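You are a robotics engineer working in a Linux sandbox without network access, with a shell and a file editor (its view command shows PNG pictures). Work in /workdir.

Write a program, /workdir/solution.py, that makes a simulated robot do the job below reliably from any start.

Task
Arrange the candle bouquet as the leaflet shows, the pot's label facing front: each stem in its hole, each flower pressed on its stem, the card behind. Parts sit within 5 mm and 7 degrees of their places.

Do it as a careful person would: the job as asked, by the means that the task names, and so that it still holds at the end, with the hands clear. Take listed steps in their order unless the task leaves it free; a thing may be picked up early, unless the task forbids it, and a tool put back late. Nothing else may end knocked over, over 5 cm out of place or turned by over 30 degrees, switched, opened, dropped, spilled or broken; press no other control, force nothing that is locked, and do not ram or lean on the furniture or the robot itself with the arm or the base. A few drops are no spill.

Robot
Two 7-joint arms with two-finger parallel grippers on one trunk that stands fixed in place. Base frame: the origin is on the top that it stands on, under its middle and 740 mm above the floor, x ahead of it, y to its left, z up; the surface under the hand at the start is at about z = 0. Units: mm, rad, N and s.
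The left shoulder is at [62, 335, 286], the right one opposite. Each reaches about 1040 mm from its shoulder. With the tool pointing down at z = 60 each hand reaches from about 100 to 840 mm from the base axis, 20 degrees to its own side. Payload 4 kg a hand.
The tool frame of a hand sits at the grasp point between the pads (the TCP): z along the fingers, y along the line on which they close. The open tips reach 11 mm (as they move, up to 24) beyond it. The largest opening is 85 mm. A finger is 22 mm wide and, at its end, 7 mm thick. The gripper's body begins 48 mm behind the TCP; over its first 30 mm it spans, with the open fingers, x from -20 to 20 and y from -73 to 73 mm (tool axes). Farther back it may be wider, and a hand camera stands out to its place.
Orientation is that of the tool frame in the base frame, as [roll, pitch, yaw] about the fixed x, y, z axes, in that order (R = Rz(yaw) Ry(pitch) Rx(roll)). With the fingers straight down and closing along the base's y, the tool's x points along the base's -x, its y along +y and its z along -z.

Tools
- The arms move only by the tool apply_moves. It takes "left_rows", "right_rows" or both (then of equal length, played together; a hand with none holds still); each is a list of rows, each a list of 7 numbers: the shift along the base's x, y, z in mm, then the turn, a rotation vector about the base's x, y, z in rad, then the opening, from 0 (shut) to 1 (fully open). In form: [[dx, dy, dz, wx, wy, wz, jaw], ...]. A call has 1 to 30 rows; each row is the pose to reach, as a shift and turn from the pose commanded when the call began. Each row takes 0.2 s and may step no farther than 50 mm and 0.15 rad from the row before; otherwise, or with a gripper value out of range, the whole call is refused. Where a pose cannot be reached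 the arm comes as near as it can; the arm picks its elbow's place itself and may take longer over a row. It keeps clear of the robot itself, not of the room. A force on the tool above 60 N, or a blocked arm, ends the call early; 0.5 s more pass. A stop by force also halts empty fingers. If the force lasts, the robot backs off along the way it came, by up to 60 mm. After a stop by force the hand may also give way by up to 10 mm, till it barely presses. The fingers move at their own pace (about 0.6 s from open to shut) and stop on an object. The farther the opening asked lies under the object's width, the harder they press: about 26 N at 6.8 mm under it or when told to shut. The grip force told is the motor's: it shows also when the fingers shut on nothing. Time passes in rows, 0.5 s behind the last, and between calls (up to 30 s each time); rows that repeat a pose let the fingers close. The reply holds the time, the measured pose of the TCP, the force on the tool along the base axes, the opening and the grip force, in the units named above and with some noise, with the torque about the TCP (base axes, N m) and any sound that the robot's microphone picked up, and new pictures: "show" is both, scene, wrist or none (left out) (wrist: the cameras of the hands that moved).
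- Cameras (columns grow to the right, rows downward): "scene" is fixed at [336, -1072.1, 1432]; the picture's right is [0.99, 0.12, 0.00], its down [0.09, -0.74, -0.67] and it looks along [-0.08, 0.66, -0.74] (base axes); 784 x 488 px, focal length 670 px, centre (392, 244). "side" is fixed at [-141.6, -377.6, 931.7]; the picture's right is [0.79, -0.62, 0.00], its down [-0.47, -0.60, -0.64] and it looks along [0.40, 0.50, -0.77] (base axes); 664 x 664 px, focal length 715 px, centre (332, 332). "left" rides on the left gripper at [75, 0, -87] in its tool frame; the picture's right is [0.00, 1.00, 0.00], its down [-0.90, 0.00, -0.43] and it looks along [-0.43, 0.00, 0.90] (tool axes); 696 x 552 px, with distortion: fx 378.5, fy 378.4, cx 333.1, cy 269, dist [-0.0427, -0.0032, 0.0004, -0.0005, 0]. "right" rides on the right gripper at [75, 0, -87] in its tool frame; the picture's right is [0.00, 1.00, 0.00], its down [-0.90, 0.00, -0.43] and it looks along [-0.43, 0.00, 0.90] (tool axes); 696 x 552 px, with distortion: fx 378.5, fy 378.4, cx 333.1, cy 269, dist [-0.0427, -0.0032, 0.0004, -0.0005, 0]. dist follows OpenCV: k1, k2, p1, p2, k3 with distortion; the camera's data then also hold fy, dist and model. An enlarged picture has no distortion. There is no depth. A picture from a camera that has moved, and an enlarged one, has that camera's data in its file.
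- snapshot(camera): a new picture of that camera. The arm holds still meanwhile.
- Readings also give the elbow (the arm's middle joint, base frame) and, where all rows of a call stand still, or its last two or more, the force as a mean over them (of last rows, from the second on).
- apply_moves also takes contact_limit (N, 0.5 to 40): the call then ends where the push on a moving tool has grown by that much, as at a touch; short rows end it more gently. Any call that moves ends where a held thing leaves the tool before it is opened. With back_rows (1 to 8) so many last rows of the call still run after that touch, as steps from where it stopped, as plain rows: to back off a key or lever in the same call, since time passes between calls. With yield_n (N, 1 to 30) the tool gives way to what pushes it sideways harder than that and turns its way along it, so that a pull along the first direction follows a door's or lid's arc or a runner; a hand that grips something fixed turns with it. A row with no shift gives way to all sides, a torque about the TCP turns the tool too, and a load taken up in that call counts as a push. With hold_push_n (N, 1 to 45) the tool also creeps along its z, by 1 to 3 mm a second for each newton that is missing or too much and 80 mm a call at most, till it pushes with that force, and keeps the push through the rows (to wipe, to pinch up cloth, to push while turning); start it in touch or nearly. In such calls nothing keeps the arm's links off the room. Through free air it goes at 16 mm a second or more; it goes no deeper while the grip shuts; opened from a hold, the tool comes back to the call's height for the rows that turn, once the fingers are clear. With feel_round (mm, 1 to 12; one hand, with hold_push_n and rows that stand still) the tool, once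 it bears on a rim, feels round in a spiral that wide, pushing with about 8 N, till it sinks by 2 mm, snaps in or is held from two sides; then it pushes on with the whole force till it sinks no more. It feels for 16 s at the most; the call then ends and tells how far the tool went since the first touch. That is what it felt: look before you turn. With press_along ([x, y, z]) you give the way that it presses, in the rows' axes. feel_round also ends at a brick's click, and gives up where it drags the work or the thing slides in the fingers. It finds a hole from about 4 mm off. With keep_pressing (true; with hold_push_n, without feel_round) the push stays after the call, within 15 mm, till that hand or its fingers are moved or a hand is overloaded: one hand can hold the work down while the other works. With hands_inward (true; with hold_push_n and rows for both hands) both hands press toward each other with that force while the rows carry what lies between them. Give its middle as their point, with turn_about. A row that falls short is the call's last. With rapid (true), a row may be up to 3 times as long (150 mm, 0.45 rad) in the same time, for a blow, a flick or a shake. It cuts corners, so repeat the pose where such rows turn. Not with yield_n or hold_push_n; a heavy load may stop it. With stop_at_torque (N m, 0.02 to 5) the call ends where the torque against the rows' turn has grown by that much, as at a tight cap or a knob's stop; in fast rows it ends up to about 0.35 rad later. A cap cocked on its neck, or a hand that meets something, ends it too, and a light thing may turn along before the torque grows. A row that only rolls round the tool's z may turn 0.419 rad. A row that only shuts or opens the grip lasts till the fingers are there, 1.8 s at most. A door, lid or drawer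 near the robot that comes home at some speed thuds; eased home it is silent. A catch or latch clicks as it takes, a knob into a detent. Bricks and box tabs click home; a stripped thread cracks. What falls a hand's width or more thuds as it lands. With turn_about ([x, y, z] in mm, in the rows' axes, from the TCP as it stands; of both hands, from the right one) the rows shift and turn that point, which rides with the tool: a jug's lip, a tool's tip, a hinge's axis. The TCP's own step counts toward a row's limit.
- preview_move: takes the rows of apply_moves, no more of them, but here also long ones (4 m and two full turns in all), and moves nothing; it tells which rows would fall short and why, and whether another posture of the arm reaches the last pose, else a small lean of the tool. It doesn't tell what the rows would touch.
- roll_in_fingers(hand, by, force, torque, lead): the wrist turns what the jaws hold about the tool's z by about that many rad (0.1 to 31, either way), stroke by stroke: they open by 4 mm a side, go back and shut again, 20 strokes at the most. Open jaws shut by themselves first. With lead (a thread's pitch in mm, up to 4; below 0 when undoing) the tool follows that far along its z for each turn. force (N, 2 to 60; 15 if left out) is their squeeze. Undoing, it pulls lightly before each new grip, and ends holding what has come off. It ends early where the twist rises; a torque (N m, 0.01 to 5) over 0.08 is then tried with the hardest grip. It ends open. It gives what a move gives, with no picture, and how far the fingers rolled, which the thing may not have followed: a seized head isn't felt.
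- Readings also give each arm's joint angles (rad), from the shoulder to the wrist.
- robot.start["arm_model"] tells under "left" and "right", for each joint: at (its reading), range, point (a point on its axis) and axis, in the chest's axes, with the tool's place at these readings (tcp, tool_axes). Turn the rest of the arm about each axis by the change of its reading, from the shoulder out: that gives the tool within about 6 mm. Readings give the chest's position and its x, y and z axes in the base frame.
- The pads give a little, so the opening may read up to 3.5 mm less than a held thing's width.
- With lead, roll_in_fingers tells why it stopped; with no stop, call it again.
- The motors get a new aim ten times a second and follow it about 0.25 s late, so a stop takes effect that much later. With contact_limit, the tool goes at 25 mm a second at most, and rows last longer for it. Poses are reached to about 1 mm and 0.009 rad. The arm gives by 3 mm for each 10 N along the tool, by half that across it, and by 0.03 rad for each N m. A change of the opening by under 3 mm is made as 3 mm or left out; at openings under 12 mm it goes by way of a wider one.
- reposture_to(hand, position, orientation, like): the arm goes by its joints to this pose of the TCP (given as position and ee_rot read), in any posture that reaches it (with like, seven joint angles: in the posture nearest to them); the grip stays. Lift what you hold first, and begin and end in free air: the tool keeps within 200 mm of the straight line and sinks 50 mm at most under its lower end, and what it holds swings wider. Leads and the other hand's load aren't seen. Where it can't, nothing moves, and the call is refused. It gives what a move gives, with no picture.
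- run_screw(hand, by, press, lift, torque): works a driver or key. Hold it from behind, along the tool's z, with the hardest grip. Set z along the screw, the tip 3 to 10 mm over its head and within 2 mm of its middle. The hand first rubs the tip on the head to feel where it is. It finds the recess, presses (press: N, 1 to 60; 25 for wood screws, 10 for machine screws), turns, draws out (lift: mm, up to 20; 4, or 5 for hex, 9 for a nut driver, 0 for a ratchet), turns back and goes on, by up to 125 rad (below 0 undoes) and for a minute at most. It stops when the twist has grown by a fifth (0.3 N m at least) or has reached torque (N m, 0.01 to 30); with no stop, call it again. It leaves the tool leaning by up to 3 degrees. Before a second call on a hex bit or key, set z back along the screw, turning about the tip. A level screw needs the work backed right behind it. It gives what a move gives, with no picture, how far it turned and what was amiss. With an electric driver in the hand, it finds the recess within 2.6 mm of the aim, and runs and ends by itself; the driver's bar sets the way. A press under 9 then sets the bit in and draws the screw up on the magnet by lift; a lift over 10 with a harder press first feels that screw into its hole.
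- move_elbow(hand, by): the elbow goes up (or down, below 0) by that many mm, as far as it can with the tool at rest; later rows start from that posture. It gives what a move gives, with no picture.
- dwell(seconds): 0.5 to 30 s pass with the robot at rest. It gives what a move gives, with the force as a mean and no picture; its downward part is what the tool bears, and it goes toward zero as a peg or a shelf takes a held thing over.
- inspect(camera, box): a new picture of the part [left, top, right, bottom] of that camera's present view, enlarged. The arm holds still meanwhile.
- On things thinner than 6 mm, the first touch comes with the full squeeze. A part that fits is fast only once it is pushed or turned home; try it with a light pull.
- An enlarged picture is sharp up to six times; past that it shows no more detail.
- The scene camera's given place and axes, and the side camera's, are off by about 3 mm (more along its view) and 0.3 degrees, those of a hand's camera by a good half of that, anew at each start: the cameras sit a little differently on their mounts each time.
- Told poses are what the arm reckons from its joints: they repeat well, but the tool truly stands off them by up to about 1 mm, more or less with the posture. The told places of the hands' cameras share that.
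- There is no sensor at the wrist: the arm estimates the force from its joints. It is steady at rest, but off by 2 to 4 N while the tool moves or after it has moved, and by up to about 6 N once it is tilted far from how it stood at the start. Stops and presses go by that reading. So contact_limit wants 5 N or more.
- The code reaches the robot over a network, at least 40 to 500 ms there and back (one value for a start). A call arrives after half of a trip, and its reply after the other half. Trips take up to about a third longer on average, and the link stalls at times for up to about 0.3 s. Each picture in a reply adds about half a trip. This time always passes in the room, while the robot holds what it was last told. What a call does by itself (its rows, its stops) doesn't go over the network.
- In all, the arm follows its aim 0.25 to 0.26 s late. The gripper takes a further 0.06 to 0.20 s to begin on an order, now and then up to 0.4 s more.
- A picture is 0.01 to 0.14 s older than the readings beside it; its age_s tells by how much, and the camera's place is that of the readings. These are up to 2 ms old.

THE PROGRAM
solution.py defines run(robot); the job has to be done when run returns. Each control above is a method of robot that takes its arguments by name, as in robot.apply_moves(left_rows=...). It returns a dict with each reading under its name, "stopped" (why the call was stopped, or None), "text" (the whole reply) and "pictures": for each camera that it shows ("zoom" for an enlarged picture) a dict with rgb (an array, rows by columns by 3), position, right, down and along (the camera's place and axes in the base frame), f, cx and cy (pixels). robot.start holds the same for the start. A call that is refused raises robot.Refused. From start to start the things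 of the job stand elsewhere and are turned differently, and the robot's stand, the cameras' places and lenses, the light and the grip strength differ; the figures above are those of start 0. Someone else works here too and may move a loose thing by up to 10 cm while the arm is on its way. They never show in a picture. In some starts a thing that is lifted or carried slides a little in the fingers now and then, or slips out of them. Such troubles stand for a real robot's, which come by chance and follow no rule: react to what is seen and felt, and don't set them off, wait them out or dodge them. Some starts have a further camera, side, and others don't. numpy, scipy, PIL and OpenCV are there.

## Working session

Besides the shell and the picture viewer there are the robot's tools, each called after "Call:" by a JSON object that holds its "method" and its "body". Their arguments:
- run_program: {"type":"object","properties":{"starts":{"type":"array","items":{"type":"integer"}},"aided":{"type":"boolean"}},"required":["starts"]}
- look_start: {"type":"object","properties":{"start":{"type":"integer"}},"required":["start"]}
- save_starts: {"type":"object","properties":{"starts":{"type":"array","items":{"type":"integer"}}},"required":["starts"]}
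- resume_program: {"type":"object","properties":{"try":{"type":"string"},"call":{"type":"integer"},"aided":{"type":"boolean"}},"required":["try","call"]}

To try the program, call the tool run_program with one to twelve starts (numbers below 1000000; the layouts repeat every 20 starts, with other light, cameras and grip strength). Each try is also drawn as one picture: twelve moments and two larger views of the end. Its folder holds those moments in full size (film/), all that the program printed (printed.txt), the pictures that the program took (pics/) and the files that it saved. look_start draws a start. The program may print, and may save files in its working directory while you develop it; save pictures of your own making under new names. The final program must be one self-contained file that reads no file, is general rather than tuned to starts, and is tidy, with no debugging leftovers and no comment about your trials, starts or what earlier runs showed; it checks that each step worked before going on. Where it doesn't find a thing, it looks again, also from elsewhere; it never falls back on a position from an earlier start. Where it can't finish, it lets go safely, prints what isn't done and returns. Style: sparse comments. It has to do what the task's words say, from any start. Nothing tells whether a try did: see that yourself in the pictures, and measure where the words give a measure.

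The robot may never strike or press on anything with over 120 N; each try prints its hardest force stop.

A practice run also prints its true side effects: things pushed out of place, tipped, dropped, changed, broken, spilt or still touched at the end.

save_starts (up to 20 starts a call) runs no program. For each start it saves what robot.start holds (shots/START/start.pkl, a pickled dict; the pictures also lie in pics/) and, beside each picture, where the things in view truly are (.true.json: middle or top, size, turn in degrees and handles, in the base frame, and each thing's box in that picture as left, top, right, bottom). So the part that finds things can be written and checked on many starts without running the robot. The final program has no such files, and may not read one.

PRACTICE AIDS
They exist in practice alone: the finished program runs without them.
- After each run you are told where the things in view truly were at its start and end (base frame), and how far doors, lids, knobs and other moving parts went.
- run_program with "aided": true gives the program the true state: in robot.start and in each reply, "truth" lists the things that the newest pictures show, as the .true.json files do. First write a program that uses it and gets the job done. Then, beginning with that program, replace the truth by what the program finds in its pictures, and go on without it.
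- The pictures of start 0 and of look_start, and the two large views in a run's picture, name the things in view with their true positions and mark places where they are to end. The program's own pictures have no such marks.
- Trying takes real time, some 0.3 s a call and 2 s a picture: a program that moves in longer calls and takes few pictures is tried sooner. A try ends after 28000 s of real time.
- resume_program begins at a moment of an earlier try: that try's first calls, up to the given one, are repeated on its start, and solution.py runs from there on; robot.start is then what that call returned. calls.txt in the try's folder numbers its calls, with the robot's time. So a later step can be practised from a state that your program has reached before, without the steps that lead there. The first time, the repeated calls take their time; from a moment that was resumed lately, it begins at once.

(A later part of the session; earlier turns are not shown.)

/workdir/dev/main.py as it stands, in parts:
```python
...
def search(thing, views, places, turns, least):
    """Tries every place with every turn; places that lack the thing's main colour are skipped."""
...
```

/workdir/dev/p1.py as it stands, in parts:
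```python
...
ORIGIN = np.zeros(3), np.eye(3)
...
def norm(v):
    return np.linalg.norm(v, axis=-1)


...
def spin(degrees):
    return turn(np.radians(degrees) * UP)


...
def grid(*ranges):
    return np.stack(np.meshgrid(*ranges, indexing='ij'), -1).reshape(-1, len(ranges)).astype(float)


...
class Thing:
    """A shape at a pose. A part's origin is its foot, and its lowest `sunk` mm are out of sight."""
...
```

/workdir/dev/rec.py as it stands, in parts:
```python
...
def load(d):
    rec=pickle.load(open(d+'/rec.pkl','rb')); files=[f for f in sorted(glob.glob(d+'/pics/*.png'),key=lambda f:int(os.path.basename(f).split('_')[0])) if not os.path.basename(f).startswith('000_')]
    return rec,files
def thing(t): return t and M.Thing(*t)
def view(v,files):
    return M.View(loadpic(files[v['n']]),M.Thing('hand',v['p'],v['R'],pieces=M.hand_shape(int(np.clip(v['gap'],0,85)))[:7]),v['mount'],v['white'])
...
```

View /workdir/start0/pics/000_scene.png

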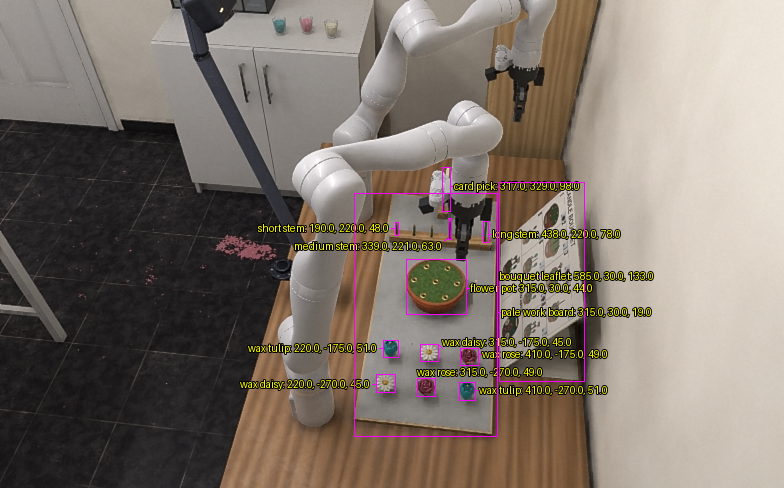

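View /workdir/dev/leafz.png

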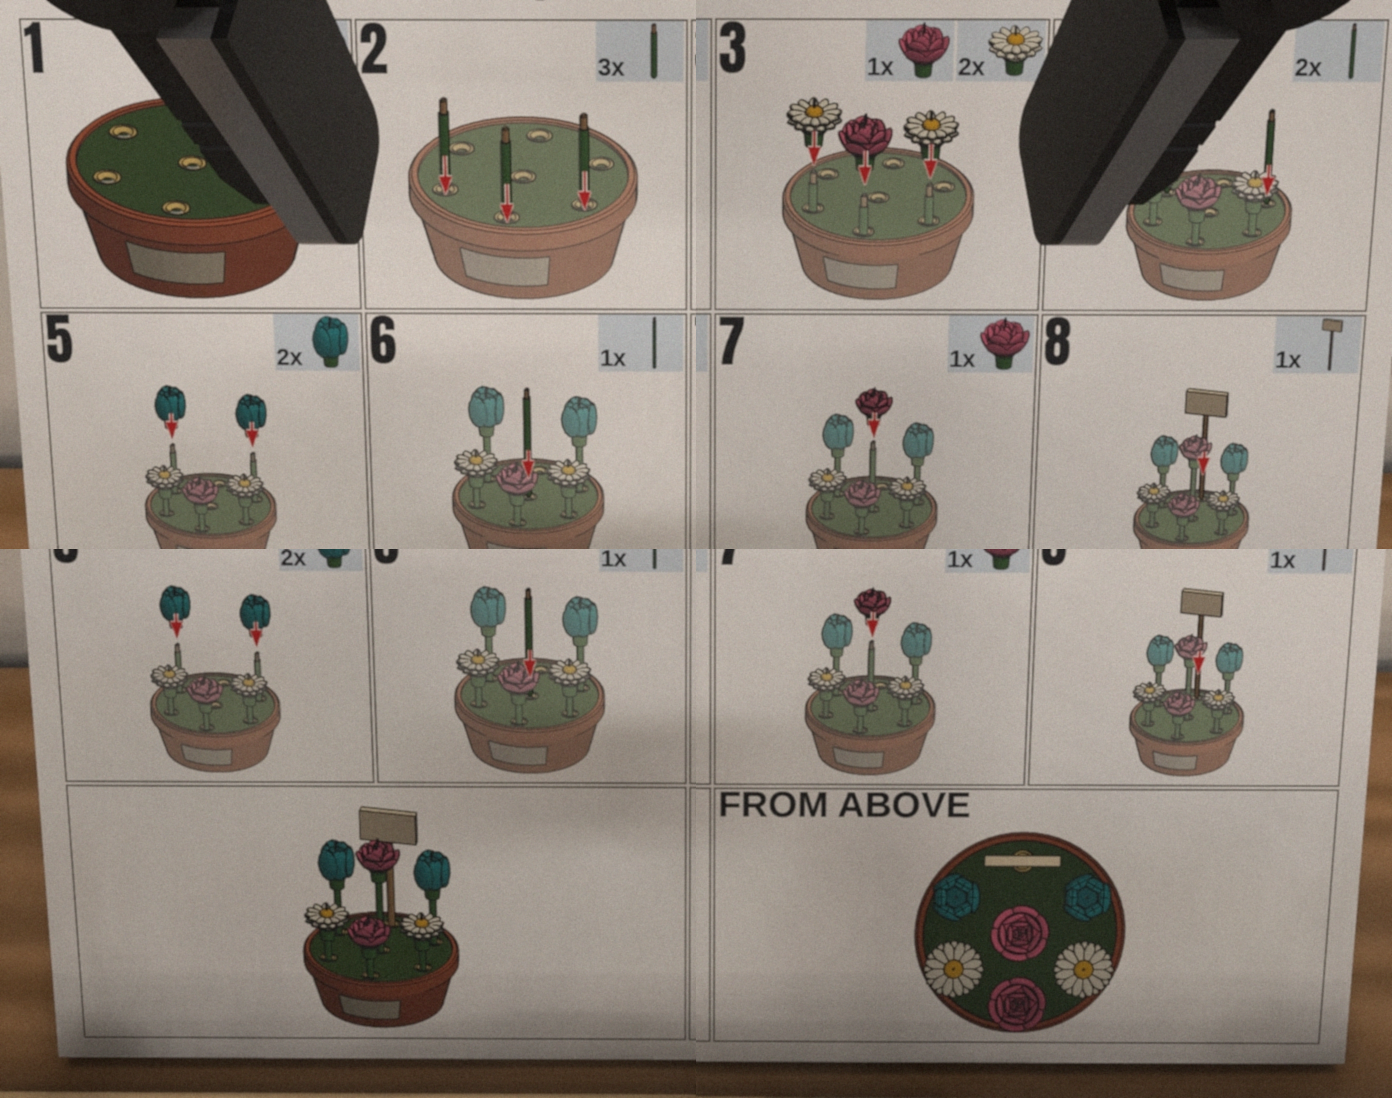

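Call:
{"method": "run_program", "body": {"starts": [21,22,23,24,26,27,28,29], "aided": true}}

```text
start 21: the program ran to its end; ended at 588 s after 324 calls; force stops 0; side effects: none; picture: runs/015_start21/film.png
truly, at the start (base frame, mm): long stem middle [438.0, 120.0, 78.0], turned -90.0 degrees; medium stem middle [339.0, 121.0, 63.0], turned -90.0 degrees; medium stem middle [389.0, 121.0, 63.0], turned -90.0 degrees; short stem middle [240.0, 120.0, 48.0], turned -90.0 degrees; short stem middle [190.0, 120.0, 48.0], turned -90.0 degrees; short stem middle [290.0, 120.0, 48.0], turned -90.0 degrees; card pick middle [317.0, 228.0, 98.0], turned -90.0 degrees; wax rose middle [315.0, -370.0, 49.0], turned -90.0 degrees; wax tulip middle [410.0, -370.0, 51.0], turned -90.0 degrees; wax tulip middle [220.0, -275.0, 51.0], turned -90.0 degrees; wax daisy middle [220.0, -370.0, 45.0], turned -90.0 degrees; wax rose middle [410.0, -275.0, 49.0], turned -90.0 degrees; wax daisy middle [315.0, -275.0, 45.0], turned -90.0 degrees; bouquet leaflet middle [585.0, -102.0, 133.0], turned -90.0 degrees; flower pot middle [315.0, -70.0, 44.0], turned -90.0 degrees; pale work board middle [315.0, -70.0, 19.0], turned -90.0 degrees
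truly, at the end (base frame, mm): long stem middle [316.0, -71.0, 103.0], turned -176.0 degrees; medium stem middle [342.0, -22.0, 88.0], turned -80.0 degrees; medium stem middle [342.0, -118.0, 88.0], turned -98.0 degrees; short stem middle [258.0, -70.0, 73.0], turned -89.0 degrees; short stem middle [287.0, -119.0, 73.0], turned -73.0 degrees; short stem middle [287.0, -22.0, 73.0], turned -77.0 degrees; card pick middle [372.0, -69.0, 123.0], turned -90.0 degrees; wax rose middle [317.0, -73.0, 182.0], turned -1.0 degrees; wax tulip middle [340.0, -118.0, 154.0], turned -85.0 degrees; wax tulip middle [341.0, -25.0, 154.0], turned -106.0 degrees; wax daisy middle [287.0, -121.0, 118.0], turned -104.0 degrees; wax rose middle [256.0, -70.0, 122.0], turned -87.0 degrees; wax daisy middle [288.0, -23.0, 118.0], turned -57.0 degrees
t 587.9 pics 72 cpu 40

start 22: the program ran to its end; ended at 23 s after 13 calls; force stops 0; side effects: none; picture: runs/015_start22/film.png
truly, at the start (base frame, mm): long stem middle [488.0, 220.0, 78.0], turned -90.0 degrees; medium stem middle [389.0, 221.0, 63.0], turned -90.0 degrees; medium stem middle [439.0, 221.0, 63.0], turned -90.0 degrees; short stem middle [290.0, 220.0, 48.0], turned -90.0 degrees; short stem middle [240.0, 220.0, 48.0], turned -90.0 degrees; short stem middle [340.0, 220.0, 48.0], turned -90.0 degrees; card pick middle [367.0, 329.0, 98.0], turned -90.0 degrees; wax rose middle [365.0, -270.0, 49.0], turned -90.0 degrees; wax tulip middle [460.0, -270.0, 51.0], turned -90.0 degrees; wax tulip middle [270.0, -175.0, 51.0], turned -90.0 degrees; wax daisy middle [270.0, -270.0, 45.0], turned -90.0 degrees; wax rose middle [460.0, -175.0, 49.0], turned -90.0 degrees; wax daisy middle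 [365.0, -175.0, 45.0], turned -90.0 degrees; flower pot middle [365.0, 30.0, 44.0], turned -90.0 degrees; pale work board middle [365.0, 30.0, 19.0], turned -90.0 degrees; bouquet leaflet middle [635.0, 30.0, 133.0], turned -90.0 degrees
truly, at the end (base frame, mm): long stem middle [488.0, 220.0, 78.0], turned -90.0 degrees; medium stem middle [389.0, 221.0, 63.0], turned -90.0 degrees; medium stem middle [439.0, 221.0, 63.0], turned -90.0 degrees; short stem middle [290.0, 220.0, 48.0], turned -90.0 degrees; short stem middle [240.0, 220.0, 48.0], turned -90.0 degrees; short stem middle [340.0, 220.0, 48.0], turned -90.0 degrees; card pick middle [367.0, 329.0, 98.0], turned -90.0 degrees; wax rose middle [365.0, -270.0, 49.0], turned -90.0 degrees; wax tulip middle [460.0, -270.0, 51.0], turned -90.0 degrees; wax tulip middle [270.0, -175.0, 51.0], turned -90.0 degrees; wax daisy middle [270.0, -270.0, 45.0], turned -90.0 degrees; wax rose middle [460.0, -175.0, 49.0], turned -90.0 degrees; wax daisy middle [365.0, -175.0, 45.0], turned -90.0 degrees; flower pot middle [365.0, 30.0, 44.0], turned -90.0 degrees; pale work board middle [365.0, 30.0, 19.0], turned -90.0 degrees; bouquet leaflet middle [635.0, 30.0, 133.0], turned -90.0 degrees
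MISHAP 23.0 calibrate [] the arm was stopped on its way
^^^^^^^^^^^^^^^^^^^^^^^^^^^^^^^^^^^^^^^^^^^^^^^^^^^^^^^^^^^^^^^^^^^^^^^^^^^^^^^^^^^^^^^^^^
                (240, 280))
                ^^^^^^^^^^^
  File "solution.py", line 724, in go_see
    return self.travel(arm, p, R)
           ~~~~~~~~~~~^^^^^^^^^^^
  File "solution.py", line 702, in travel
    raise Mishap('the arm was stopped on its way')
<run_path>.Mishap: the arm was stopped on its way

t 23.0 pics 3 cpu 1

start 23: the program ran to its end; ended at 568 s after 329 calls; force stops 0; side effects: none; picture: runs/015_start23/film.png
truly, at the start (base frame, mm): long stem middle [438.0, 170.0, 78.0], turned -90.0 degrees; medium stem middle [339.0, 171.0, 63.0], turned -90.0 degrees; medium stem middle [389.0, 171.0, 63.0], turned -90.0 degrees; short stem middle [240.0, 170.0, 48.0], turned -90.0 degrees; short stem middle [190.0, 170.0, 48.0], turned -90.0 degrees; short stem middle [290.0, 170.0, 48.0], turned -90.0 degrees; card pick middle [317.0, 278.0, 98.0], turned -90.0 degrees; wax rose middle [315.0, -320.0, 49.0], turned -90.0 degrees; wax tulip middle [410.0, -320.0, 51.0], turned -90.0 degrees; wax tulip middle [220.0, -225.0, 51.0], turned -90.0 degrees; wax daisy middle [220.0, -320.0, 45.0], turned -90.0 degrees; wax rose middle [410.0, -225.0, 49.0], turned -90.0 degrees; wax daisy middle [315.0, -225.0, 45.0], turned -90.0 degrees; bouquet leaflet middle [592.0, -15.0, 133.0], turned -90.0 degrees; flower pot middle [315.0, -20.0, 44.0], turned -90.0 degrees; pale work board middle [315.0, -20.0, 19.0], turned -90.0 degrees
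truly, at the end (base frame, mm): long stem middle [316.0, -20.0, 103.0], turned -180.0 degrees; medium stem middle [343.0, 30.0, 88.0], turned -73.0 degrees; medium stem middle [343.0, -69.0, 88.0], turned -96.0 degrees; short stem middle [260.0, -20.0, 73.0], turned -92.0 degrees; short stem middle [287.0, -69.0, 73.0], turned -39.0 degrees; short stem middle [288.0, 29.0, 73.0], turned -75.0 degrees; card pick middle [373.0, -19.0, 123.0], turned -90.0 degrees; wax rose middle [317.0, -19.0, 182.0], turned 1.0 degrees; wax tulip middle [342.0, -71.0, 154.0], turned -96.0 degrees; wax tulip middle [342.0, 32.0, 154.0], turned -101.0 degrees; wax daisy middle [288.0, -70.0, 118.0], turned -130.0 degrees; wax rose middle [261.0, -21.0, 122.0], turned -91.0 degrees; wax daisy middle [288.0, 29.0, 118.0], turned -68.0 degrees
t 568.0 pics 72 cpu 41

start 24: the program ran to its end; ended at 598 s after 323 calls; force stops 0; side effects: none; picture: runs/015_start24/film.png
truly, at the start (base frame, mm): long stem middle [438.0, 120.0, 78.0], turned -90.0 degrees; medium stem middle [339.0, 121.0, 63.0], turned -90.0 degrees; medium stem middle [389.0, 121.0, 63.0], turned -90.0 degrees; short stem middle [240.0, 120.0, 48.0], turned -90.0 degrees; short stem middle [190.0, 120.0, 48.0], turned -90.0 degrees; short stem middle [290.0, 120.0, 48.0], turned -90.0 degrees; card pick middle [317.0, 228.0, 98.0], turned -90.0 degrees; wax rose middle [315.0, -370.0, 49.0], turned -90.0 degrees; wax tulip middle [410.0, -370.0, 51.0], turned -90.0 degrees; wax tulip middle [220.0, -275.0, 51.0], turned -90.0 degrees; wax daisy middle [220.0, -370.0, 45.0], turned -90.0 degrees; wax rose middle [410.0, -275.0, 49.0], turned -90.0 degrees; wax daisy middle [315.0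, -275.0, 45.0], turned -90.0 degrees; bouquet leaflet middle [587.0, -65.0, 133.0], turned -90.0 degrees; flower pot middle [315.0, -70.0, 44.0], turned -90.0 degrees; pale work board middle [315.0, -70.0, 19.0], turned -90.0 degrees
truly, at the end (base frame, mm): long stem middle [314.0, -69.0, 103.0], turned 173.0 degrees; medium stem middle [344.0, -22.0, 88.0], turned -105.0 degrees; medium stem middle [342.0, -119.0, 88.0], turned -74.0 degrees; short stem middle [259.0, -70.0, 73.0], turned -94.0 degrees; short stem middle [287.0, -119.0, 73.0], turned -74.0 degrees; short stem middle [288.0, -21.0, 73.0], turned -96.0 degrees; card pick middle [373.0, -71.0, 123.0], turned -90.0 degrees; wax rose middle [313.0, -67.0, 182.0], turned -1.0 degrees; wax tulip middle [340.0, -119.0, 154.0], turned -73.0 degrees; wax tulip middle [346.0, -22.0, 154.0], turned -110.0 degrees; wax daisy middle [286.0, -120.0, 118.0], turned -104.0 degrees; wax rose middle [258.0, -68.0, 122.0], turned -121.0 degrees; wax daisy middle [289.0, -21.0, 118.0], turned -58.0 degrees
t 597.9 pics 72 cpu 40

start 26: the program did not end by itself; ended at 99 s after 55 calls; force stops 0; side effects: none; picture: runs/015_start26/film.png
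truly, at the start (base frame, mm): long stem middle [438.0, 120.0, 78.0], turned -90.0 degrees; medium stem middle [339.0, 121.0, 63.0], turned -90.0 degrees; medium stem middle [389.0, 121.0, 63.0], turned -90.0 degrees; short stem middle [240.0, 120.0, 48.0], turned -90.0 degrees; short stem middle [190.0, 120.0, 48.0], turned -90.0 degrees; short stem middle [290.0, 120.0, 48.0], turned -90.0 degrees; card pick middle [317.0, 228.0, 98.0], turned -90.0 degrees; wax rose middle [315.0, -370.0, 49.0], turned -90.0 degrees; wax tulip middle [410.0, -370.0, 51.0], turned -90.0 degrees; wax tulip middle [220.0, -275.0, 51.0], turned -90.0 degrees; wax daisy middle [220.0, -370.0, 45.0], turned -90.0 degrees; wax rose middle [410.0, -275.0, 49.0], turned -90.0 degrees; wax daisy middle [315.0, -275.0, 45.0], turned -90.0 degrees; bouquet leaflet middle [589.0, -53.0, 133.0], turned -91.0 degrees; flower pot middle [315.0, -70.0, 44.0], turned -90.0 degrees; pale work board middle [315.0, -70.0, 19.0], turned -90.0 degrees
truly, at the end (base frame, mm): long stem middle [438.0, 120.0, 78.0], turned -90.0 degrees; medium stem middle [339.0, 121.0, 63.0], turned -90.0 degrees; medium stem middle [389.0, 121.0, 63.0], turned -90.0 degrees; short stem middle [240.0, 120.0, 48.0], turned -90.0 degrees; short stem middle [190.0, 120.0, 48.0], turned -90.0 degrees; short stem middle [290.0, 120.0, 48.0], turned -90.0 degrees; card pick middle [317.0, 228.0, 98.0], turned -90.0 degrees; wax rose middle [315.0, -370.0, 49.0], turned -90.0 degrees; wax tulip middle [410.0, -370.0, 51.0], turned -90.0 degrees; wax tulip middle [220.0, -275.0, 51.0], turned -90.0 degrees; wax daisy middle [220.0, -370.0, 45.0], turned -90.0 degrees; wax rose middle [410.0, -275.0, 49.0], turned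 -90.0 degrees; wax daisy middle [315.0, -275.0, 45.0], turned -90.0 degrees

start 27: the program ran to its end; ended at 565 s after 325 calls; force stops 0; side effects: none; picture: runs/015_start27/film.png
truly, at the start (base frame, mm): long stem middle [488.0, 170.0, 78.0], turned -90.0 degrees; medium stem middle [389.0, 171.0, 63.0], turned -90.0 degrees; medium stem middle [439.0, 171.0, 63.0], turned -90.0 degrees; short stem middle [290.0, 170.0, 48.0], turned -90.0 degrees; short stem middle [240.0, 170.0, 48.0], turned -90.0 degrees; short stem middle [340.0, 170.0, 48.0], turned -90.0 degrees; card pick middle [367.0, 279.0, 98.0], turned -90.0 degrees; wax rose middle [365.0, -320.0, 49.0], turned -90.0 degrees; wax tulip middle [460.0, -320.0, 51.0], turned -90.0 degrees; wax tulip middle [270.0, -225.0, 51.0], turned -90.0 degrees; wax daisy middle [270.0, -320.0, 45.0], turned -90.0 degrees; wax rose middle [460.0, -225.0, 49.0], turned -90.0 degrees; wax daisy middle [365.0, -225.0, 45.0], turned -90.0 degrees; flower pot middle [365.0, -20.0, 44.0], turned -90.0 degrees; pale work board middle [365.0, -20.0, 19.0], turned -90.0 degrees; bouquet leaflet middle [635.0, -20.0, 133.0], turned -90.0 degrees
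truly, at the end (base frame, mm): long stem middle [364.0, -19.0, 103.0], turned -179.0 degrees; medium stem middle [392.0, 28.0, 88.0], turned -73.0 degrees; medium stem middle [392.0, -69.0, 88.0], turned -77.0 degrees; short stem middle [309.0, -20.0, 73.0], turned -108.0 degrees; short stem middle [337.0, -68.0, 73.0], turned -108.0 degrees; short stem middle [337.0, 29.0, 73.0], turned -107.0 degrees; card pick middle [422.0, -20.0, 123.0], turned -90.0 degrees; wax rose middle [363.0, -18.0, 182.0], turned -2.0 degrees; wax tulip middle [391.0, -71.0, 154.0], turned -73.0 degrees; wax tulip middle [390.0, 27.0, 154.0], turned -90.0 degrees; wax daisy middle [337.0, -67.0, 118.0], turned -126.0 degrees; wax rose middle [307.0, -21.0, 122.0], turned -118.0 degrees; wax daisy middle [336.0, 30.0, 118.0], turned -62.0 degrees
t 564.4 pics 72 cpu 41

start 28: the program did not end by itself; ended at 95 s after 53 calls; force stops 0; side effects: none; picture: runs/015_start28/film.png
truly, at the start (base frame, mm): long stem middle [488.0, 20.0, 78.0], turned -90.0 degrees; medium stem middle [389.0, 21.0, 63.0], turned -90.0 degrees; medium stem middle [439.0, 21.0, 63.0], turned -90.0 degrees; short stem middle [290.0, 20.0, 48.0], turned -90.0 degrees; short stem middle [240.0, 20.0, 48.0], turned -90.0 degrees; short stem middle [340.0, 20.0, 48.0], turned -90.0 degrees; card pick middle [367.0, 129.0, 98.0], turned -90.0 degrees; wax rose middle [365.0, -470.0, 49.0], turned -90.0 degrees; wax tulip middle [460.0, -470.0, 51.0], turned -90.0 degrees; wax tulip middle [270.0, -375.0, 51.0], turned -90.0 degrees; wax daisy middle [270.0, -470.0, 45.0], turned -90.0 degrees; wax rose middle [460.0, -375.0, 49.0], turned -90.0 degrees; wax daisy middle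 [365.0, -375.0, 45.0], turned -90.0 degrees; flower pot middle [365.0, -170.0, 44.0], turned -90.0 degrees; bouquet leaflet middle [635.0, -170.0, 133.0], turned -90.0 degrees; pale work board middle [365.0, -170.0, 19.0], turned -90.0 degrees
truly, at the end (base frame, mm): long stem middle [488.0, 20.0, 78.0], turned -90.0 degrees; medium stem middle [389.0, 21.0, 63.0], turned -90.0 degrees; medium stem middle [439.0, 21.0, 63.0], turned -90.0 degrees; short stem middle [290.0, 20.0, 48.0], turned -90.0 degrees; short stem middle [240.0, 20.0, 48.0], turned -90.0 degrees; short stem middle [340.0, 20.0, 48.0], turned -90.0 degrees; card pick middle [367.0, 129.0, 98.0], turned -90.0 degrees; wax rose middle [365.0, -470.0, 49.0], turned -90.0 degrees; wax tulip middle [460.0, -470.0, 51.0], turned -90.0 degrees; wax tulip middle [270.0, -375.0, 51.0], turned -90.0 degrees; wax daisy middle [270.0, -470.0, 45.0], turned -90.0 degrees; wax rose middle [460.0, -375.0, 49.0], turned -90.0 degrees; wax daisy middle [365.0, -375.0, 45.0], turned -90.0 degrees

start 29: the program did not end by itself; ended at 105 s after 53 calls; force stops 0; side effects: none; picture: runs/015_start29/film.png
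truly, at the start (base frame, mm): long stem middle [438.0, 70.0, 78.0], turned -90.0 degrees; medium stem middle [339.0, 71.0, 63.0], turned -90.0 degrees; medium stem middle [389.0, 71.0, 63.0], turned -90.0 degrees; short stem middle [240.0, 70.0, 48.0], turned -90.0 degrees; short stem middle [190.0, 70.0, 48.0], turned -90.0 degrees; short stem middle [290.0, 70.0, 48.0], turned -90.0 degrees; card pick middle [317.0, 178.0, 98.0], turned -90.0 degrees; wax rose middle [315.0, -420.0, 49.0], turned -90.0 degrees; wax tulip middle [410.0, -420.0, 51.0], turned -90.0 degrees; wax tulip middle [220.0, -325.0, 51.0], turned -90.0 degrees; wax daisy middle [220.0, -420.0, 45.0], turned -90.0 degrees; wax rose middle [410.0, -325.0, 49.0], turned -90.0 degrees; wax daisy middle [315.0, -325.0, 45.0], turned -90.0 degrees; bouquet leaflet middle [585.0, -120.0, 133.0], turned -90.0 degrees; flower pot middle [315.0, -120.0, 44.0], turned -90.0 degrees; pale work board middle [315.0, -120.0, 19.0], turned -90.0 degrees
truly, at the end (base frame, mm): long stem middle [438.0, 70.0, 78.0], turned -90.0 degrees; medium stem middle [339.0, 71.0, 63.0], turned -90.0 degrees; medium stem middle [389.0, 71.0, 63.0], turned -90.0 degrees; short stem middle [240.0, 70.0, 48.0], turned -90.0 degrees; short stem middle [190.0, 70.0, 48.0], turned -90.0 degrees; short stem middle [290.0, 70.0, 48.0], turned -90.0 degrees; card pick middle [317.0, 178.0, 98.0], turned -90.0 degrees; wax rose middle [315.0, -420.0, 49.0], turned -90.0 degrees; wax tulip middle [410.0, -420.0, 51.0], turned -90.0 degrees; wax tulip middle [220.0, -325.0, 51.0], turned -90.0 degrees; wax daisy middle [220.0, -420.0, 45.0], turned -90.0 degrees; wax rose middle [410.0, -325.0, 49.0], turned -90.0 degrees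; wax daisy middle [315.0, -325.0, 45.0], turned -90.0 degrees
```

```bash
cd /workdir; for s in 26 28 29; do echo == $s; cat runs/015_start$s/printed.txt | tail -5; tail -4 runs/015_start$s/log.txt | cut -c1-230; tail -2 runs/015_start$s/calls.txt | cut -c1-200; done; echo == 22; tail -12 runs/015_start22/log.txt | cut -c1-250 | head -5; grep -n '\.' runs/015_start22/log.txt | head -20 | cut -c1-250; free -m; uptime
```

```text
== 26
  94.9     . r 6 [ 304.2 -178.9  390.1] F [-0.2  0.2  1. ] g 85.1 0.1 q [-0.3 -0.2 -0.7  1.7 -0.1  1.4 -0.4] 
  95.7     . r 1 [ 304.  -180.3  360. ] F [-1.5  1.   2.3] g 85.1 0.0 q [-0.3 -0.2 -0.7  1.8 -0.1  1.3 -0.4] 
  96.7     . r 1 [ 303.9 -180.8  390. ] F [-0.9  0.7  0.3] g 85.1 0.1 q [-0.3 -0.2 -0.7  1.7 -0.1  1.4 -0.4] 
  98.6     . r 6 [ 361.4 -400.3  389.6] F [-1.1  0.3  0.5] g 85.1 0.1 q [-0.5 -0.  -0.2  1.6 -0.   1.5  0.2] 
54 98.6 s apply_moves
55 98.7 s snapshot
== 28
  91.0     . r 6 [ 355.1 -279.3  389.8] F [ 1.5 -0.1 -1.2] g 85.0 0.0 q [ 1.8  0.5  2.3  1.8 -0.4  1.5  0.5] 
  91.7     . r 1 [ 354.7 -280.5  360.1] F [ 1.2  1.1 -0.5] g 85.0 0.1 q [ 1.8  0.5  2.3  1.9 -0.5  1.5  0.5] 
  92.6     . r 1 [ 354.1 -280.2  390.8] F [-0.3 -1.2 -1.7] g 85.0 0.0 q [ 1.8  0.5  2.3  1.8 -0.4  1.6  0.5] 
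  95.2     . r 6 [ 411.6 -498.8  391. ] F [ 0.8 -0.8 -0.8] g 85.0 0.1 q [ 1.8 -0.3  2.   1.4  0.3  1.6  0.2] 
52 95.2 s apply_moves
53 95.2 s snapshot
== 29
  99.4     . r 6 [ 304.7 -231.3  389.6] F [-3.2  0.  -2.2] g 85.1 0.0 q [ 1.  -0.3  0.3  1.8  0.2  1.4 -0.6] 
 101.1     . r 1 [ 304.3 -230.3  360.2] F [-0.5  0.2 -1.2] g 85.1 0.1 q [ 1.  -0.3  0.3  1.9  0.2  1.3 -0.7] 
 102.3     . r 1 [ 304.1 -230.2  390.8] F [-1.7 -1.  -3.1] g 85.1 0.1 q [ 1.  -0.3  0.3  1.8  0.2  1.4 -0.7] 
 104.6     . r 6 [ 362.7 -451.9  389.7] F [-1.4  0.5 -2.2] g 85.1 0.1 q [ 0.9  0.   1.3  1.6 -0.   1.5  0.4] 
52 104.6 s apply_moves
53 104.8 s snapshot
== 22
  File "solution.py", line 755, in calibrate
    self.go_see(arm, self.pot.p, lambda sight, R: min([norm((R - old).ravel()) for old in seen] or [R[0, 0]]),
    ~~~~~~~~~~~^^^^^^^^^^^^^^^^^^^^^^^^^^^^^^^^^^^^^^^^^^^^^^^^^^^^^^^^^^^^^^^^^^^^^^^^^^^^^^^^^^^^^^^^^^^^^^^
                (240, 280))
                ^^^^^^^^^^^
1:   0.0 find_pot []
2:   1.4     . l 1 [385.1 250.8 390.2] F [-0.1 -1.3 -0.2] g 85.0 0.1 q [ 2.3 -0.7  1.2  1.6  0.6  1.8  2.1] 
3:   6.0     . l 20 [396.6 209.7 389.9] F [ 0.8 -1.8  0.3] g 85.0 0.0 q [ 2.5 -0.2  2.   1.5  0.2  1.6  0.1] 
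4:   7.8     . l 5 [400.1 200.3 389.6] F [ 0.3 -0.6  1.6] g 85.0 0.1 q [ 2.6 -0.2  2.1  1.5  0.1  1.6 -0.5] 
5:  12.8     . r 20 [ 393.3 -177.6  396.2] F [ 0.5  2.  -4.1] g 85.0 0.0 q [ 0.6  0.1  0.2  1.4 -0.   1.6  0.2] 
6:  14.5     . r 5 [ 399.8 -199.7  396.3] F [ 0.5  1.6 -2.3] g 85.0 0.2 q [ 0.6  0.1  0.3  1.5 -0.   1.6 -0.3] 
7:  15.4     . r 1 [ 399.8 -200.4  390.1] F [-1.3  1.8 -2.8] g 85.0 0.2 q [ 0.6  0.1  0.3  1.5 -0.   1.6 -0.3] 
8:  15.4 calibrate ['left']
9:  17.5     . r 3 [ 410.8 -302.4  390.2] F [ 0.1  2.4 -3.2] g 85.0 0.0 q [ 0.4  0.1  0.4  1.5 -0.   1.6 -0. ] 
10:  19.5     . l 4 [361.6  35.  390.6] F [ 0.5 -0.6  0.2] g 85.0 0.1 q [ 3.1 -0.6  1.6  1.3  0.6  1.8 -1.3] ['left hand out of reach, approached as far as the arm can: row 4 (row 4']
11:  21.1     . l 4 [360.5  33.5 215.7] F [2.3 0.2 0.4] g 85.0 0.1 q [ 3.1 -0.8  1.7  1.8  0.8  1.3 -1.5] 
12:  23.0     . l 20 [357.9  33.  216.6] F [ 2.9 -0.4  1.9] g 85.0 0.0 q [ 3.1 -0.9  1.6  1.7  0.8  1.4 -1.2] ['left hand out of reach, approached as far as the arm can: row 4 (row 4']
13:  23.0 MISHAP in calibrate the arm was stopped on its way
14:  23.0 Traceback (most recent call last):
15:  File "solution.py", line 1087, in run
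18:  File "solution.py", line 1021, in run
19:    Job(robot).work()
21:  File "solution.py", line 1012, in work
22:    self.calibrate(arm)
24:  File "solution.py", line 1071, in g
               total        used        free      shared  buff/cache   available
Mem:            3984         329        3540          13         335        3654
Swap:              0           0           0
 18:08:34 up  1:51,  0 users,  load average: 0.02, 0.16, 0.20
```

```bash
cd /workdir; dmesg 2>/dev/null | tail -5; cat > dev/qr.py <<'E'
import sys,re,numpy as np
np.set_printoptions(precision=1,suppress=True,linewidth=200)
for d in sys.argv[1:]:
    q={'l':[],'r':[]}
    for l in open(d+'/log.txt'):
        m=re.search(r'    \. ([lr]) .* q \[([^\]]*)\]',l)
        if m: q[m[1]].append([float(x) for x in m[2].split()])
    for h in 'lr':
        a=np.array(q[h])
        if len(a): print(d[5:],h,'first',a[0,:3],'min',a.min(0),'max',a.max(0))
E
python3 dev/qr.py runs/014* runs/015*; python3 - <<'E'
import pickle,numpy as np
np.set_printoptions(precision=2,suppress=True,linewidth=200)
for s in range(20):
    d=pickle.load(open(f'/workdir/shots/{s}/start.pkl','rb'))
    print(s,np.array(d['left_joint angles']),np.array(d['right_joint angles']), np.array(d['left_position']).round(), np.array(d['right_position']).round())
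print(d['arm_model']['left'])
E
cat dev/kin.py | head -40
```

```text
014_start0 l first [0.4 0.4 1.1] min [ 0.3 -0.1 -0.3  1.  -0.6  0.7 -2.5] max [1.2 0.7 1.1 2.4 0.6 1.9 1.5]
014_start0 r first [ 0.4  0.2 -0.3] min [-0.1 -0.  -0.9  0.9 -0.5  0.6 -2.2] max [1.  0.8 0.2 2.4 0.8 2.  2.4]
014_start5 l first [-0.2  0.4 -1.1] min [-0.2  0.  -1.2  0.5 -0.3  0.7 -2.2] max [1.  0.9 0.4 2.2 1.1 2.1 2.5]
014_start5 r first [-0.1  0.3 -0.9] min [-0.6 -0.1 -1.3  0.9 -0.4  0.7 -1.8] max [ 0.5  0.8 -0.1  2.2  0.9  2.   2.5]
015_start21 l first [ 0.3  0.2 -0.4] min [ 0.  -0.1 -0.9  0.6 -0.4  0.6 -2.3] max [1.  0.8 0.3 2.3 0.9 2.  2.5]
015_start21 r first [-0.1  0.3 -0.9] min [-0.8 -0.2 -1.5  0.9 -0.4  0.6 -1.8] max [ 0.5  0.8 -0.   2.4  0.9  2.   2.5]
015_start22 l first [ 2.3 -0.7  1.2] min [ 2.3 -0.9  1.2  1.3  0.1  1.3 -1.5] max [ 3.1 -0.2  2.1  1.8  0.8  1.8  2.1]
015_start22 r first [0.6 0.1 0.2] min [ 0.4  0.1  0.2  1.4 -0.   1.6 -0.3] max [ 0.6  0.1  0.4  1.5 -0.   1.6  0.2]
015_start23 l first [ 0.   0.2 -0.4] min [-0.1 -0.1 -0.9  0.9 -0.5  0.6 -2.3] max [0.9 0.7 0.3 2.3 0.8 2.  2.8]
015_start23 r first [-0.   0.4 -0.8] min [-0.6 -0.1 -1.4  0.9 -0.5  0.6 -2. ] max [ 0.7  0.8 -0.   2.3  1.   2.   2.5]
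015_start24 l first [ 0.3  0.1 -0.4] min [ 0.1 -0.1 -0.8  0.6 -0.4  0.6 -2.3] max [1.  0.8 0.3 2.3 0.8 2.  2.5]
015_start24 r first [-0.1  0.3 -0.6] min [-0.6 -0.2 -1.1  0.9 -0.5  0.6 -1.8] max [0.7 0.7 0.1 2.4 0.8 2.  2.7]
015_start26 l first [ 0.4  0.2 -0.3] min [ 0.2 -0.  -0.7  1.  -0.5  0.6 -2.2] max [1.  0.6 0.2 2.  0.8 2.  2.5]
015_start26 r first [-0.1  0.4 -0.9] min [-0.8 -0.2 -1.5  0.9 -0.4  0.7 -1.8] max [ 0.3  0.5 -0.   2.2  0.9  2.   2.5]
015_start27 l first [ 0.2  0.3 -0.3] min [ 0.   0.1 -0.7  0.6 -0.5  0.6 -2. ] max [0.9 0.8 0.3 2.3 0.8 2.1 2.7]
015_start27 r first [ 0.3  0.2 -0.5] min [-0.2  0.  -0.9  0.9 -0.5  0.7 -2. ] max [0.8 0.8 0.2 2.3 0.8 2.  2.5]
015_start28 l first [0.8 0.2 0.4] min [ 0.7  0.1 -0.2  0.5 -0.8  0.7 -1.9] max [1.2 0.8 0.6 1.7 0.6 1.9 1.6]
015_start28 r first [ 2.2 -0.7  1.3] min [ 1.7 -0.7  1.2  1.4 -0.5  0.8 -1.4] max [2.9 0.5 2.4 2.3 1.  1.8 2.4]
015_start29 l first [ 0.3  0.6 -0.5] min [ 0.2  0.  -0.8  0.8 -0.5  0.6 -2. ] max [1.  0.7 0.  1.9 0.9 1.8 2.5]
015_start29 r first [ 2.1 -0.5  1.3] min [ 0.9 -0.5  0.3  1.5 -0.6  0.8 -1.9] max [2.6 0.6 2.3 2.3 0.6 1.7 2.3]
0 [ 0.47  0.45  1.12  1.39 -0.4   1.55 -2.52] [ 0.42  0.21 -0.32  1.46  0.07  1.48  2.4 ] [491. 432. 343.] [367. -83. 359.]
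1 [ 0.3   0.15 -0.39  1.47  0.06  1.53  2.46] [-0.46  0.38 -1.16  1.61  0.35  1.38  2.41] [359. 114. 380.] [ 417. -193.  312.]
2 [-0.44  0.11 -0.77  1.57  0.07  1.49  2.81] [ 0.85  0.22  0.2   1.33 -0.04  1.59  2.48] [388. 246. 371.] [370. -65. 392.]
3 [ 0.46 -0.05 -0.01  1.57  0.    1.63  2.67] [ 0.21  0.08 -0.4   1.49  0.03  1.58  2.54] [320. 197. 414.] [ 347. -144.  399.]
4 [ 0.31  0.18 -0.41  1.48  0.07  1.5   2.42] [-0.69  0.54 -1.3   1.54  0.52  1.46  2.5 ] [362. 100. 369.] [ 466. -281.  310.]
5 [-0.42  0.37 -1.14  1.51  0.34  1.48  2.42] [-0.3   0.32 -0.92  1.58  0.26  1.36  2.49] [421. 185. 344.] [ 422. -183.  315.]
6 [ 0.06  0.4  -0.68  1.41  0.25  1.42  2.41] [ 0.24  0.05 -0.33  1.52  0.02  1.57  2.58] [446. 114. 320.] [ 342. -158.  397.]
7 [-0.58  0.44 -1.14  1.36  0.4   1.59  2.62] [ 0.21  0.09 -0.41  1.53  0.04  1.53  2.52] [471. 271. 367.] [ 349. -140.  382.]
8 [ 0.43  0.41 -0.27  1.05  0.11  1.69  2.47] [ 1.94 -0.52  1.15  1.68  0.47  1.67  2.35] [455.  65. 400.] [ 357. -290.  380.]
9 [ 0.56  0.23 -0.17  1.51  0.04  1.41  2.41] [-0.69  0.53 -1.38  1.4   0.52  1.63  2.52] [370.  73. 336.] [ 464. -283.  364.]
10 [ 0.59  0.13 -0.04  1.37  0.01  1.64  2.51] [ 0.17  0.09 -0.45  1.5   0.04  1.56  2.52] [359. 114. 414.] [ 348. -142.  393.]
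11 [ 0.58 -0.04  0.09  1.62  0.    1.56  2.66] [-0.41  0.33 -1.11  1.42  0.29  1.56  2.47] [324. 191. 394.] [ 419. -190.  376.]
12 [ 0.42  0.66 -0.28  1.    0.17  1.49  2.49] [ 1.89 -0.5   1.09  1.59  0.45  1.77  2.38] [542.  35. 286.] [ 350. -298.  413.]
13 [ 0.3   0.6  -0.4   0.94  0.22  1.64  2.52] [ 1.89 -0.57  1.1   1.78  0.5   1.64  2.31] [538.  76. 347.] [ 345. -303.  359.]
14 [ 0.42  0.19 -0.29  1.52  0.05  1.45  2.43] [-0.43  0.32 -1.06  1.57  0.28  1.42  2.49] [364.  94. 350.] [ 415. -196.  332.]
15 [ 0.13  0.11 -0.51  1.46  0.05  1.59  2.5 ] [-0.73  0.53 -1.4   1.43  0.53  1.6   2.52] [350. 137. 400.] [ 460. -290.  356.]
16 [-0.33  0.38 -1.08  1.47  0.34  1.49  2.4 ] [-0.5   0.51 -1.14  1.43  0.46  1.49  2.52] [427. 170. 346.] [ 483. -248.  323.]
17 [ 0.35  0.2  -0.4   1.41  0.08  1.55  2.4 ] [ 0.2   0.07 -0.39  1.5   0.03  1.58  2.55] [365.  90. 382.] [ 345. -149.  399.]
18 [ 0.02  0.41 -0.73  1.42  0.27  1.42  2.39] [-0.68  0.35 -1.37  1.47  0.34  1.6   2.47] [445. 116. 318.] [ 402. -223.  385.]
19 [ 0.59  0.18 -0.09  1.38  0.02  1.57  2.46] [-0.66  0.5  -1.26  1.46  0.47  1.52  2.55] [366.  88. 392.] [ 467. -278.  337.]
{'at': [0.59551, 0.18378, -0.08971, 1.38265, 0.01693, 1.57516, 2.4583], 'range': [[-3.05433, 3.05433], [-2.19911, 2.19911], [-3.05433, 3.05433], [0.03491, 2.53073], [-3.05433, 3.05433], [-2.04204, 2.04204], [-3.05433, 3.05433]], 'point': [[60.0, 330.0, -128.3], [63.0, 334.5, 0.0], [98.4, 318.2, 206.9], [126.2, 291.6, 413.8], [283.8, 155.1, 415.0], [365.9, 88.0, 415.5], [365.9, 87.9, 248.1]], 'axis': [[0.0, 0.0, -1.0], [0.5609, 0.8279, 0.0], [0.1514, -0.1025, 0.9831], [0.6315, 0.7752, -0.0164], [0.7753, -0.6315, 0.0051], [0.6315, 0.7754, 0.0005], [0.0009, -0.0001, -1.0]], 'slides': [False, False, False, False, False, False, False], 'tcp': [366.0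, 87.9, 106.0], 'tool_axes': [[-1.0, 0.0002, -0.0009], [0.0002, 1.0, -0.0001], [0.0009, -0.0001, -1.0]]}
import numpy as np, pickle
from scipy.spatial.transform import Rotation as Rot
from scipy.optimize import least_squares
import sys; sys.path.insert(0,'/workdir/dev')
from lib0 import *
class Kin:
    def __init__(s, m, chest):
        s.at=np.array(m['at']); s.rng=np.array(m['range']); s.pt=np.array(m['point'])+chest; s.ax=np.array(m['axis']); s.ax/=np.linalg.norm(s.ax,axis=1)[:,None]
        s.tcp=np.array(m['tcp'])+chest; s.R0=np.array(m['tool_axes']).T
    def fk(s,q):
        R=np.eye(3); t=np.zeros(3); pts=[]
        for i in range(7):
            pts.append(R@s.pt[i]+t)
            Ri=Rot.from_rotvec(s.ax[i]*(q[i]-s.at[i])).as_matrix()
            t=t+R@(s.pt[i]-Ri@s.pt[i]); R=R@Ri
        return R@s.tcp+t, R@s.R0, np.array(pts)
if __name__=='__main__':
    for n in range(20):
        st=pickle.load(open(f'/workdir/shots/{n}/start.pkl','rb'))
        print(n, st['left_joint angles'], st['right_joint angles'], st['left_ee_rot'], st['right_ee_rot'], st['left_finger_gap'], [ (c,round(p['f']),p['rgb'].shape[:2]) for c,p in st['pictures'].items() if c=='left'], st['arm_model']['left']['point'][0], st['arm_model']['right']['point'][0])
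    st=pickle.load(open('/workdir/shots/0/start.pkl','rb'))
    k=Kin(st['arm_model']['right'],np.array(st['chest position']))
    p,R,pts=k.fk([0.454, 0.717, -0.478, 1.283, -0.031, 1.491, 2.276]); print(p,R,np.linalg.norm(np.diff(pts,axis=0),axis=1))
    p,R,pts=k.fk(np.zeros(7)); print(p,R,pts)
```

```bash
cd /workdir; cat > dev/t3.py <<'E'
import sys; sys.path.insert(0,'dev')
from rec import *
import resource,time
d=sys.argv[1]
rec,files=load(d)
f=[r[2] for r in rec if r[0]=='fit' and r[1]=='survey'][0]
views=[view(v,files) for v in f['views']]
sv=[r for r in rec if r[0]=='survey'][0]; pot=thing(sv[2]); floor=pot.p[2]-61
area = pot.p * [1, 1, 0] + M.grid(np.arange(-220, 220, 2), np.arange(-460, 460, 2), [floor])
for kind in M.LENGTH:
    t=time.time()
    standing = M.Thing(kind, M.ORIGIN[0], sunk=-1 if kind in M.FLOWERS else 27)
    places = area + (12 if kind in M.FLOWERS else 1) * M.UP
    turns = [M.spin(a) for a in range(-90, 90, 15)] if kind == 'card' else [np.eye(3)]
    r=M.search(standing, views, places, turns, .4)
    print(kind,len(r),'%.1fs'%(time.time()-t),resource.getrusage(0).ru_maxrss//1000,'MB')
E
python3 dev/t3.py runs/015_start21
```

```text
short 10 0.4s 172 MB
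medium 10 0.1s 172 MB
long 7 0.1s 172 MB
card 1 10.7s 1351 MB
rose 3 0.2s 1351 MB
daisy 4 0.2s 1351 MB
tulip 2 0.1s 1351 MB
```

```bash
cd /workdir; grep -l "left the tool" runs/*/*.txt; for f in $(grep -l "left the tool" runs/*/*.txt); do echo == $f; grep -B6 -A3 "left the tool" $f | cut -c1-220 | head -40; done; cat > dev/fs.py <<'E'
import sys,re,numpy as np,pickle,collections
np.set_printoptions(precision=1,suppress=True,linewidth=200)
T=collections.defaultdict(list)
L=dict(short=70, medium=100, long=130, card=169, rose=49, daisy=42, tulip=54)
for d in sys.argv[1:]:
    try: rec=pickle.load(open(d+'/rec.pkl','rb'))
    except Exception: continue
    for r in rec:
        if r[0]=='fit':
            f=r[2]; k,p,R,_=f['out']; x=f['truth']
            e=(p+(0 if k=='pot' else L[k]/2)*R[:,2]-x['centre']) if x else np.full(3,np.nan)
            T[r[1],k].append([max(f['match']),*e,np.linalg.norm(p-f['thing'][1])])
for k in sorted(T):
    a=np.array(T[k]); print('%-13s %-7s n%3d match min %.2f med %.2f'%(*k,len(a),a[:,0].min(),np.median(a[:,0])),'err med',np.nanmedian(a[:,1:4],0),'sd',np.nanstd(a[:,1:4],0),'moved max %.1f'%a[:,4].max())
E
python3 dev/fs.py runs/014* runs/015*
```

```text
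runs/006_start5/printed.txt
== runs/006_start5/printed.txt
TEXT ["stopped in row 10 (left hand): the force on the tool changed by as much as was asked; the commanded pose now lies on the row's line, as far along as the tool got"]
by l [0, 0, -50] [337.0, -21.2, 102.0] F [-1.9, 1.5, 3.5] T [-0.21, -0.28, -0.11] gap 6.7 38.8
by l [0, 0, -50] [337.7, -118.9, 101.6] F [-1.8, 0.9, 6.5] T [0.05, 0.04, 0.15] gap 6.7 38.9
rose
go r [ 365. -370.  200.] err [-0.2 -0.2 -0.3] [ 0.   0.1 -0.1] F [-0.3, 0.1, -0.4] gap 60.1 0.2 q [-0.4  0.2 -0.3  2.1  0.1  0.9  0.1]
by r [0, 0, 0] [364.8, -370.5, 62.2] F [-1.9, -0.9, 0.0] T [-0.08, -0.34, -0.1] gap 42.0 19.0
STOP stopped in row 4 (right hand): the held thing left the tool; the commanded pose is now the measured one
TEXT ['heard: thud', 'stopped in row 4 (right hand): the held thing left the tool; the commanded pose is now the measured one']
  truth [('wax rose', [310.0, -307.0, 31.0], 60, -46.0, [-6.0, 69.0]), ('wax rose', [460.0, -275.0, 49.0], 0, -90.0, [24.0, 73.0])]
  truth [('short stem', [337.0, -21.0, 73.0], 0, -90.0, [38.0, 108.0]), ('short stem', [309.0, -70.0, 73.0], 0, -90.0, [38.0, 108.0]), ('short stem', [337.0, -119.0, 73.0], 0, -91.0, [38.0, 108.0])]
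by r [0, 0, -4] [308.9, -69.5, 146.4] F [-1.5, -0.5, -1.0] T [0.1, -0.29, -0.07] gap 37.6 0.0
check_load    card    n  6 match min 0.91 med 0.95 err med [-0.1 -0.4  0.2] sd [1.2 0.7 0.8] moved max 3.6
check_load    daisy   n 12 match min 0.87 med 0.95 err med [-0.1  0.1 -0.2] sd [1.1 0.7 0.6] moved max 2.2
check_load    long    n  6 match min 0.51 med 0.64 err med [-0.2 -0.5 -0.7] sd [0.7 0.9 0.6] moved max 3.3
check_load    medium  n 12 match min 0.73 med 0.81 err med [ 0.1 -0.1 -1.7] sd [1.1 0.5 0.5] moved max 3.4
check_load    rose    n 12 match min 0.94 med 0.97 err med [ 0.2  0.4 -0.3] sd [1.  0.6 0.6] moved max 2.0
check_load    short   n 18 match min 0.68 med 0.82 err med [-0.7 -0.1 -2.2] sd [1.1 0.5 0.7] moved max 4.0
check_load    tulip   n 12 match min 0.95 med 0.98 err med [ 0.6 -0.1 -0.2] sd [1.1 0.6 0.7] moved max 1.8
check_placed  card    n  6 match min 0.73 med 0.92 err med [-0.1  0.5 -0.4] sd [0.7 1.  0.5] moved max 0.7
check_placed  daisy   n 12 match min 0.85 med 0.86 err med [-0.6  0.2 -1.2] sd [0.8 0.8 0.5] moved max 1.1
check_placed  long    n 12 match min 0.65 med 0.83 err med [ 0.1 -0.3 -0.2] sd [0.8 0.8 0.5] moved max 0.6
check_placed  medium  n 24 match min 0.83 med 0.89 err med [ 0.1 -0.2 -0.2] sd [0.6 0.6 0.7] moved max 0.5
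check_placed  rose    n 12 match min 0.89 med 0.91 err med [-0.3  0.4 -1.5] sd [0.7 0.7 0.4] moved max 2.8
check_placed  short   n 36 match min 0.91 med 0.96 err med [ 0.1 -0.  -0.2] sd [0.6 0.7 0.6] moved max 0.5
check_placed  tulip   n 12 match min 0.78 med 0.87 err med [-0.3 -0.1 -1. ] sd [0.5 0.6 0.5] moved max 2.3
pick          card    n  6 match min 0.97 med 0.98 err med [-0.1  0.3 -0.3] sd [0.8 1.2 0.7] moved max 2.5
pick          daisy   n 12 match min 0.75 med 0.80 err med [ 0.  -0.1 -0.3] sd [0.6 0.5 0.3] moved max 2.0
pick          long    n  6 match min 0.88 med 0.92 err med [-0.4  0.2 -0.4] sd [0.4 0.6 0.3] moved max 6.4
pick          medium  n 12 match min 0.86 med 0.88 err med [ 0.8 -0.1 -0.3] sd [0.8 0.7 0.3] moved max 9.4
pick          rose    n 12 match min 0.97 med 0.98 err med [ 0.6 -0.1 -0.5] sd [0.7 0.5 0.2] moved max 2.4
pick          short   n 18 match min 0.83 med 0.90 err med [ 0.4 -0.2 -0.4] sd [0.9 0.6 0.3] moved max 4.5
pick          tulip   n 12 match min 0.92 med 0.97 err med [ 0.4 -0.1  0. ] sd [0.7 0.5 0.3] moved max 2.7
survey        card    n  6 match min 0.83 med 0.89 err med [ 0.2 -0.  -0.8] sd [0.7 1.1 0.6] moved max 5.4
survey        daisy   n 12 match min 0.88 med 0.96 err med [-0.5 -0.3 -0.2] sd [0.7 1.1 0.3] moved max 3.0
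survey        long    n  6 match min 0.54 med 0.81 err med [-0.5  0.3 -0.4] sd [1.6 2.6 0.3] moved max 7.3
survey        medium  n 12 match min 0.65 med 0.81 err med [-0.  -0.5 -0.2] sd [1.5 3.9 0.3] moved max 8.4
survey        rose    n 12 match min 0.98 med 1.00 err med [-0.1 -0.3 -0.6] sd [0.7 1.  0.2] moved max 6.5
survey        short   n 18 match min 0.64 med 0.72 err med [ 0.2 -0.9 -0.4] sd [1.4 1.8 0.3] moved max 1.9
survey        tulip   n 12 match min 0.82 med 1.00 err med [-0.3 -0.1 -0.1] sd [1.  1.  0.3] moved max 6.0
track_pot     pot     n 78 match min 0.97 med 1.00 err med [-0.  -0.2 29. ] sd [0.7 0.6 0.6] moved max 2.8
```

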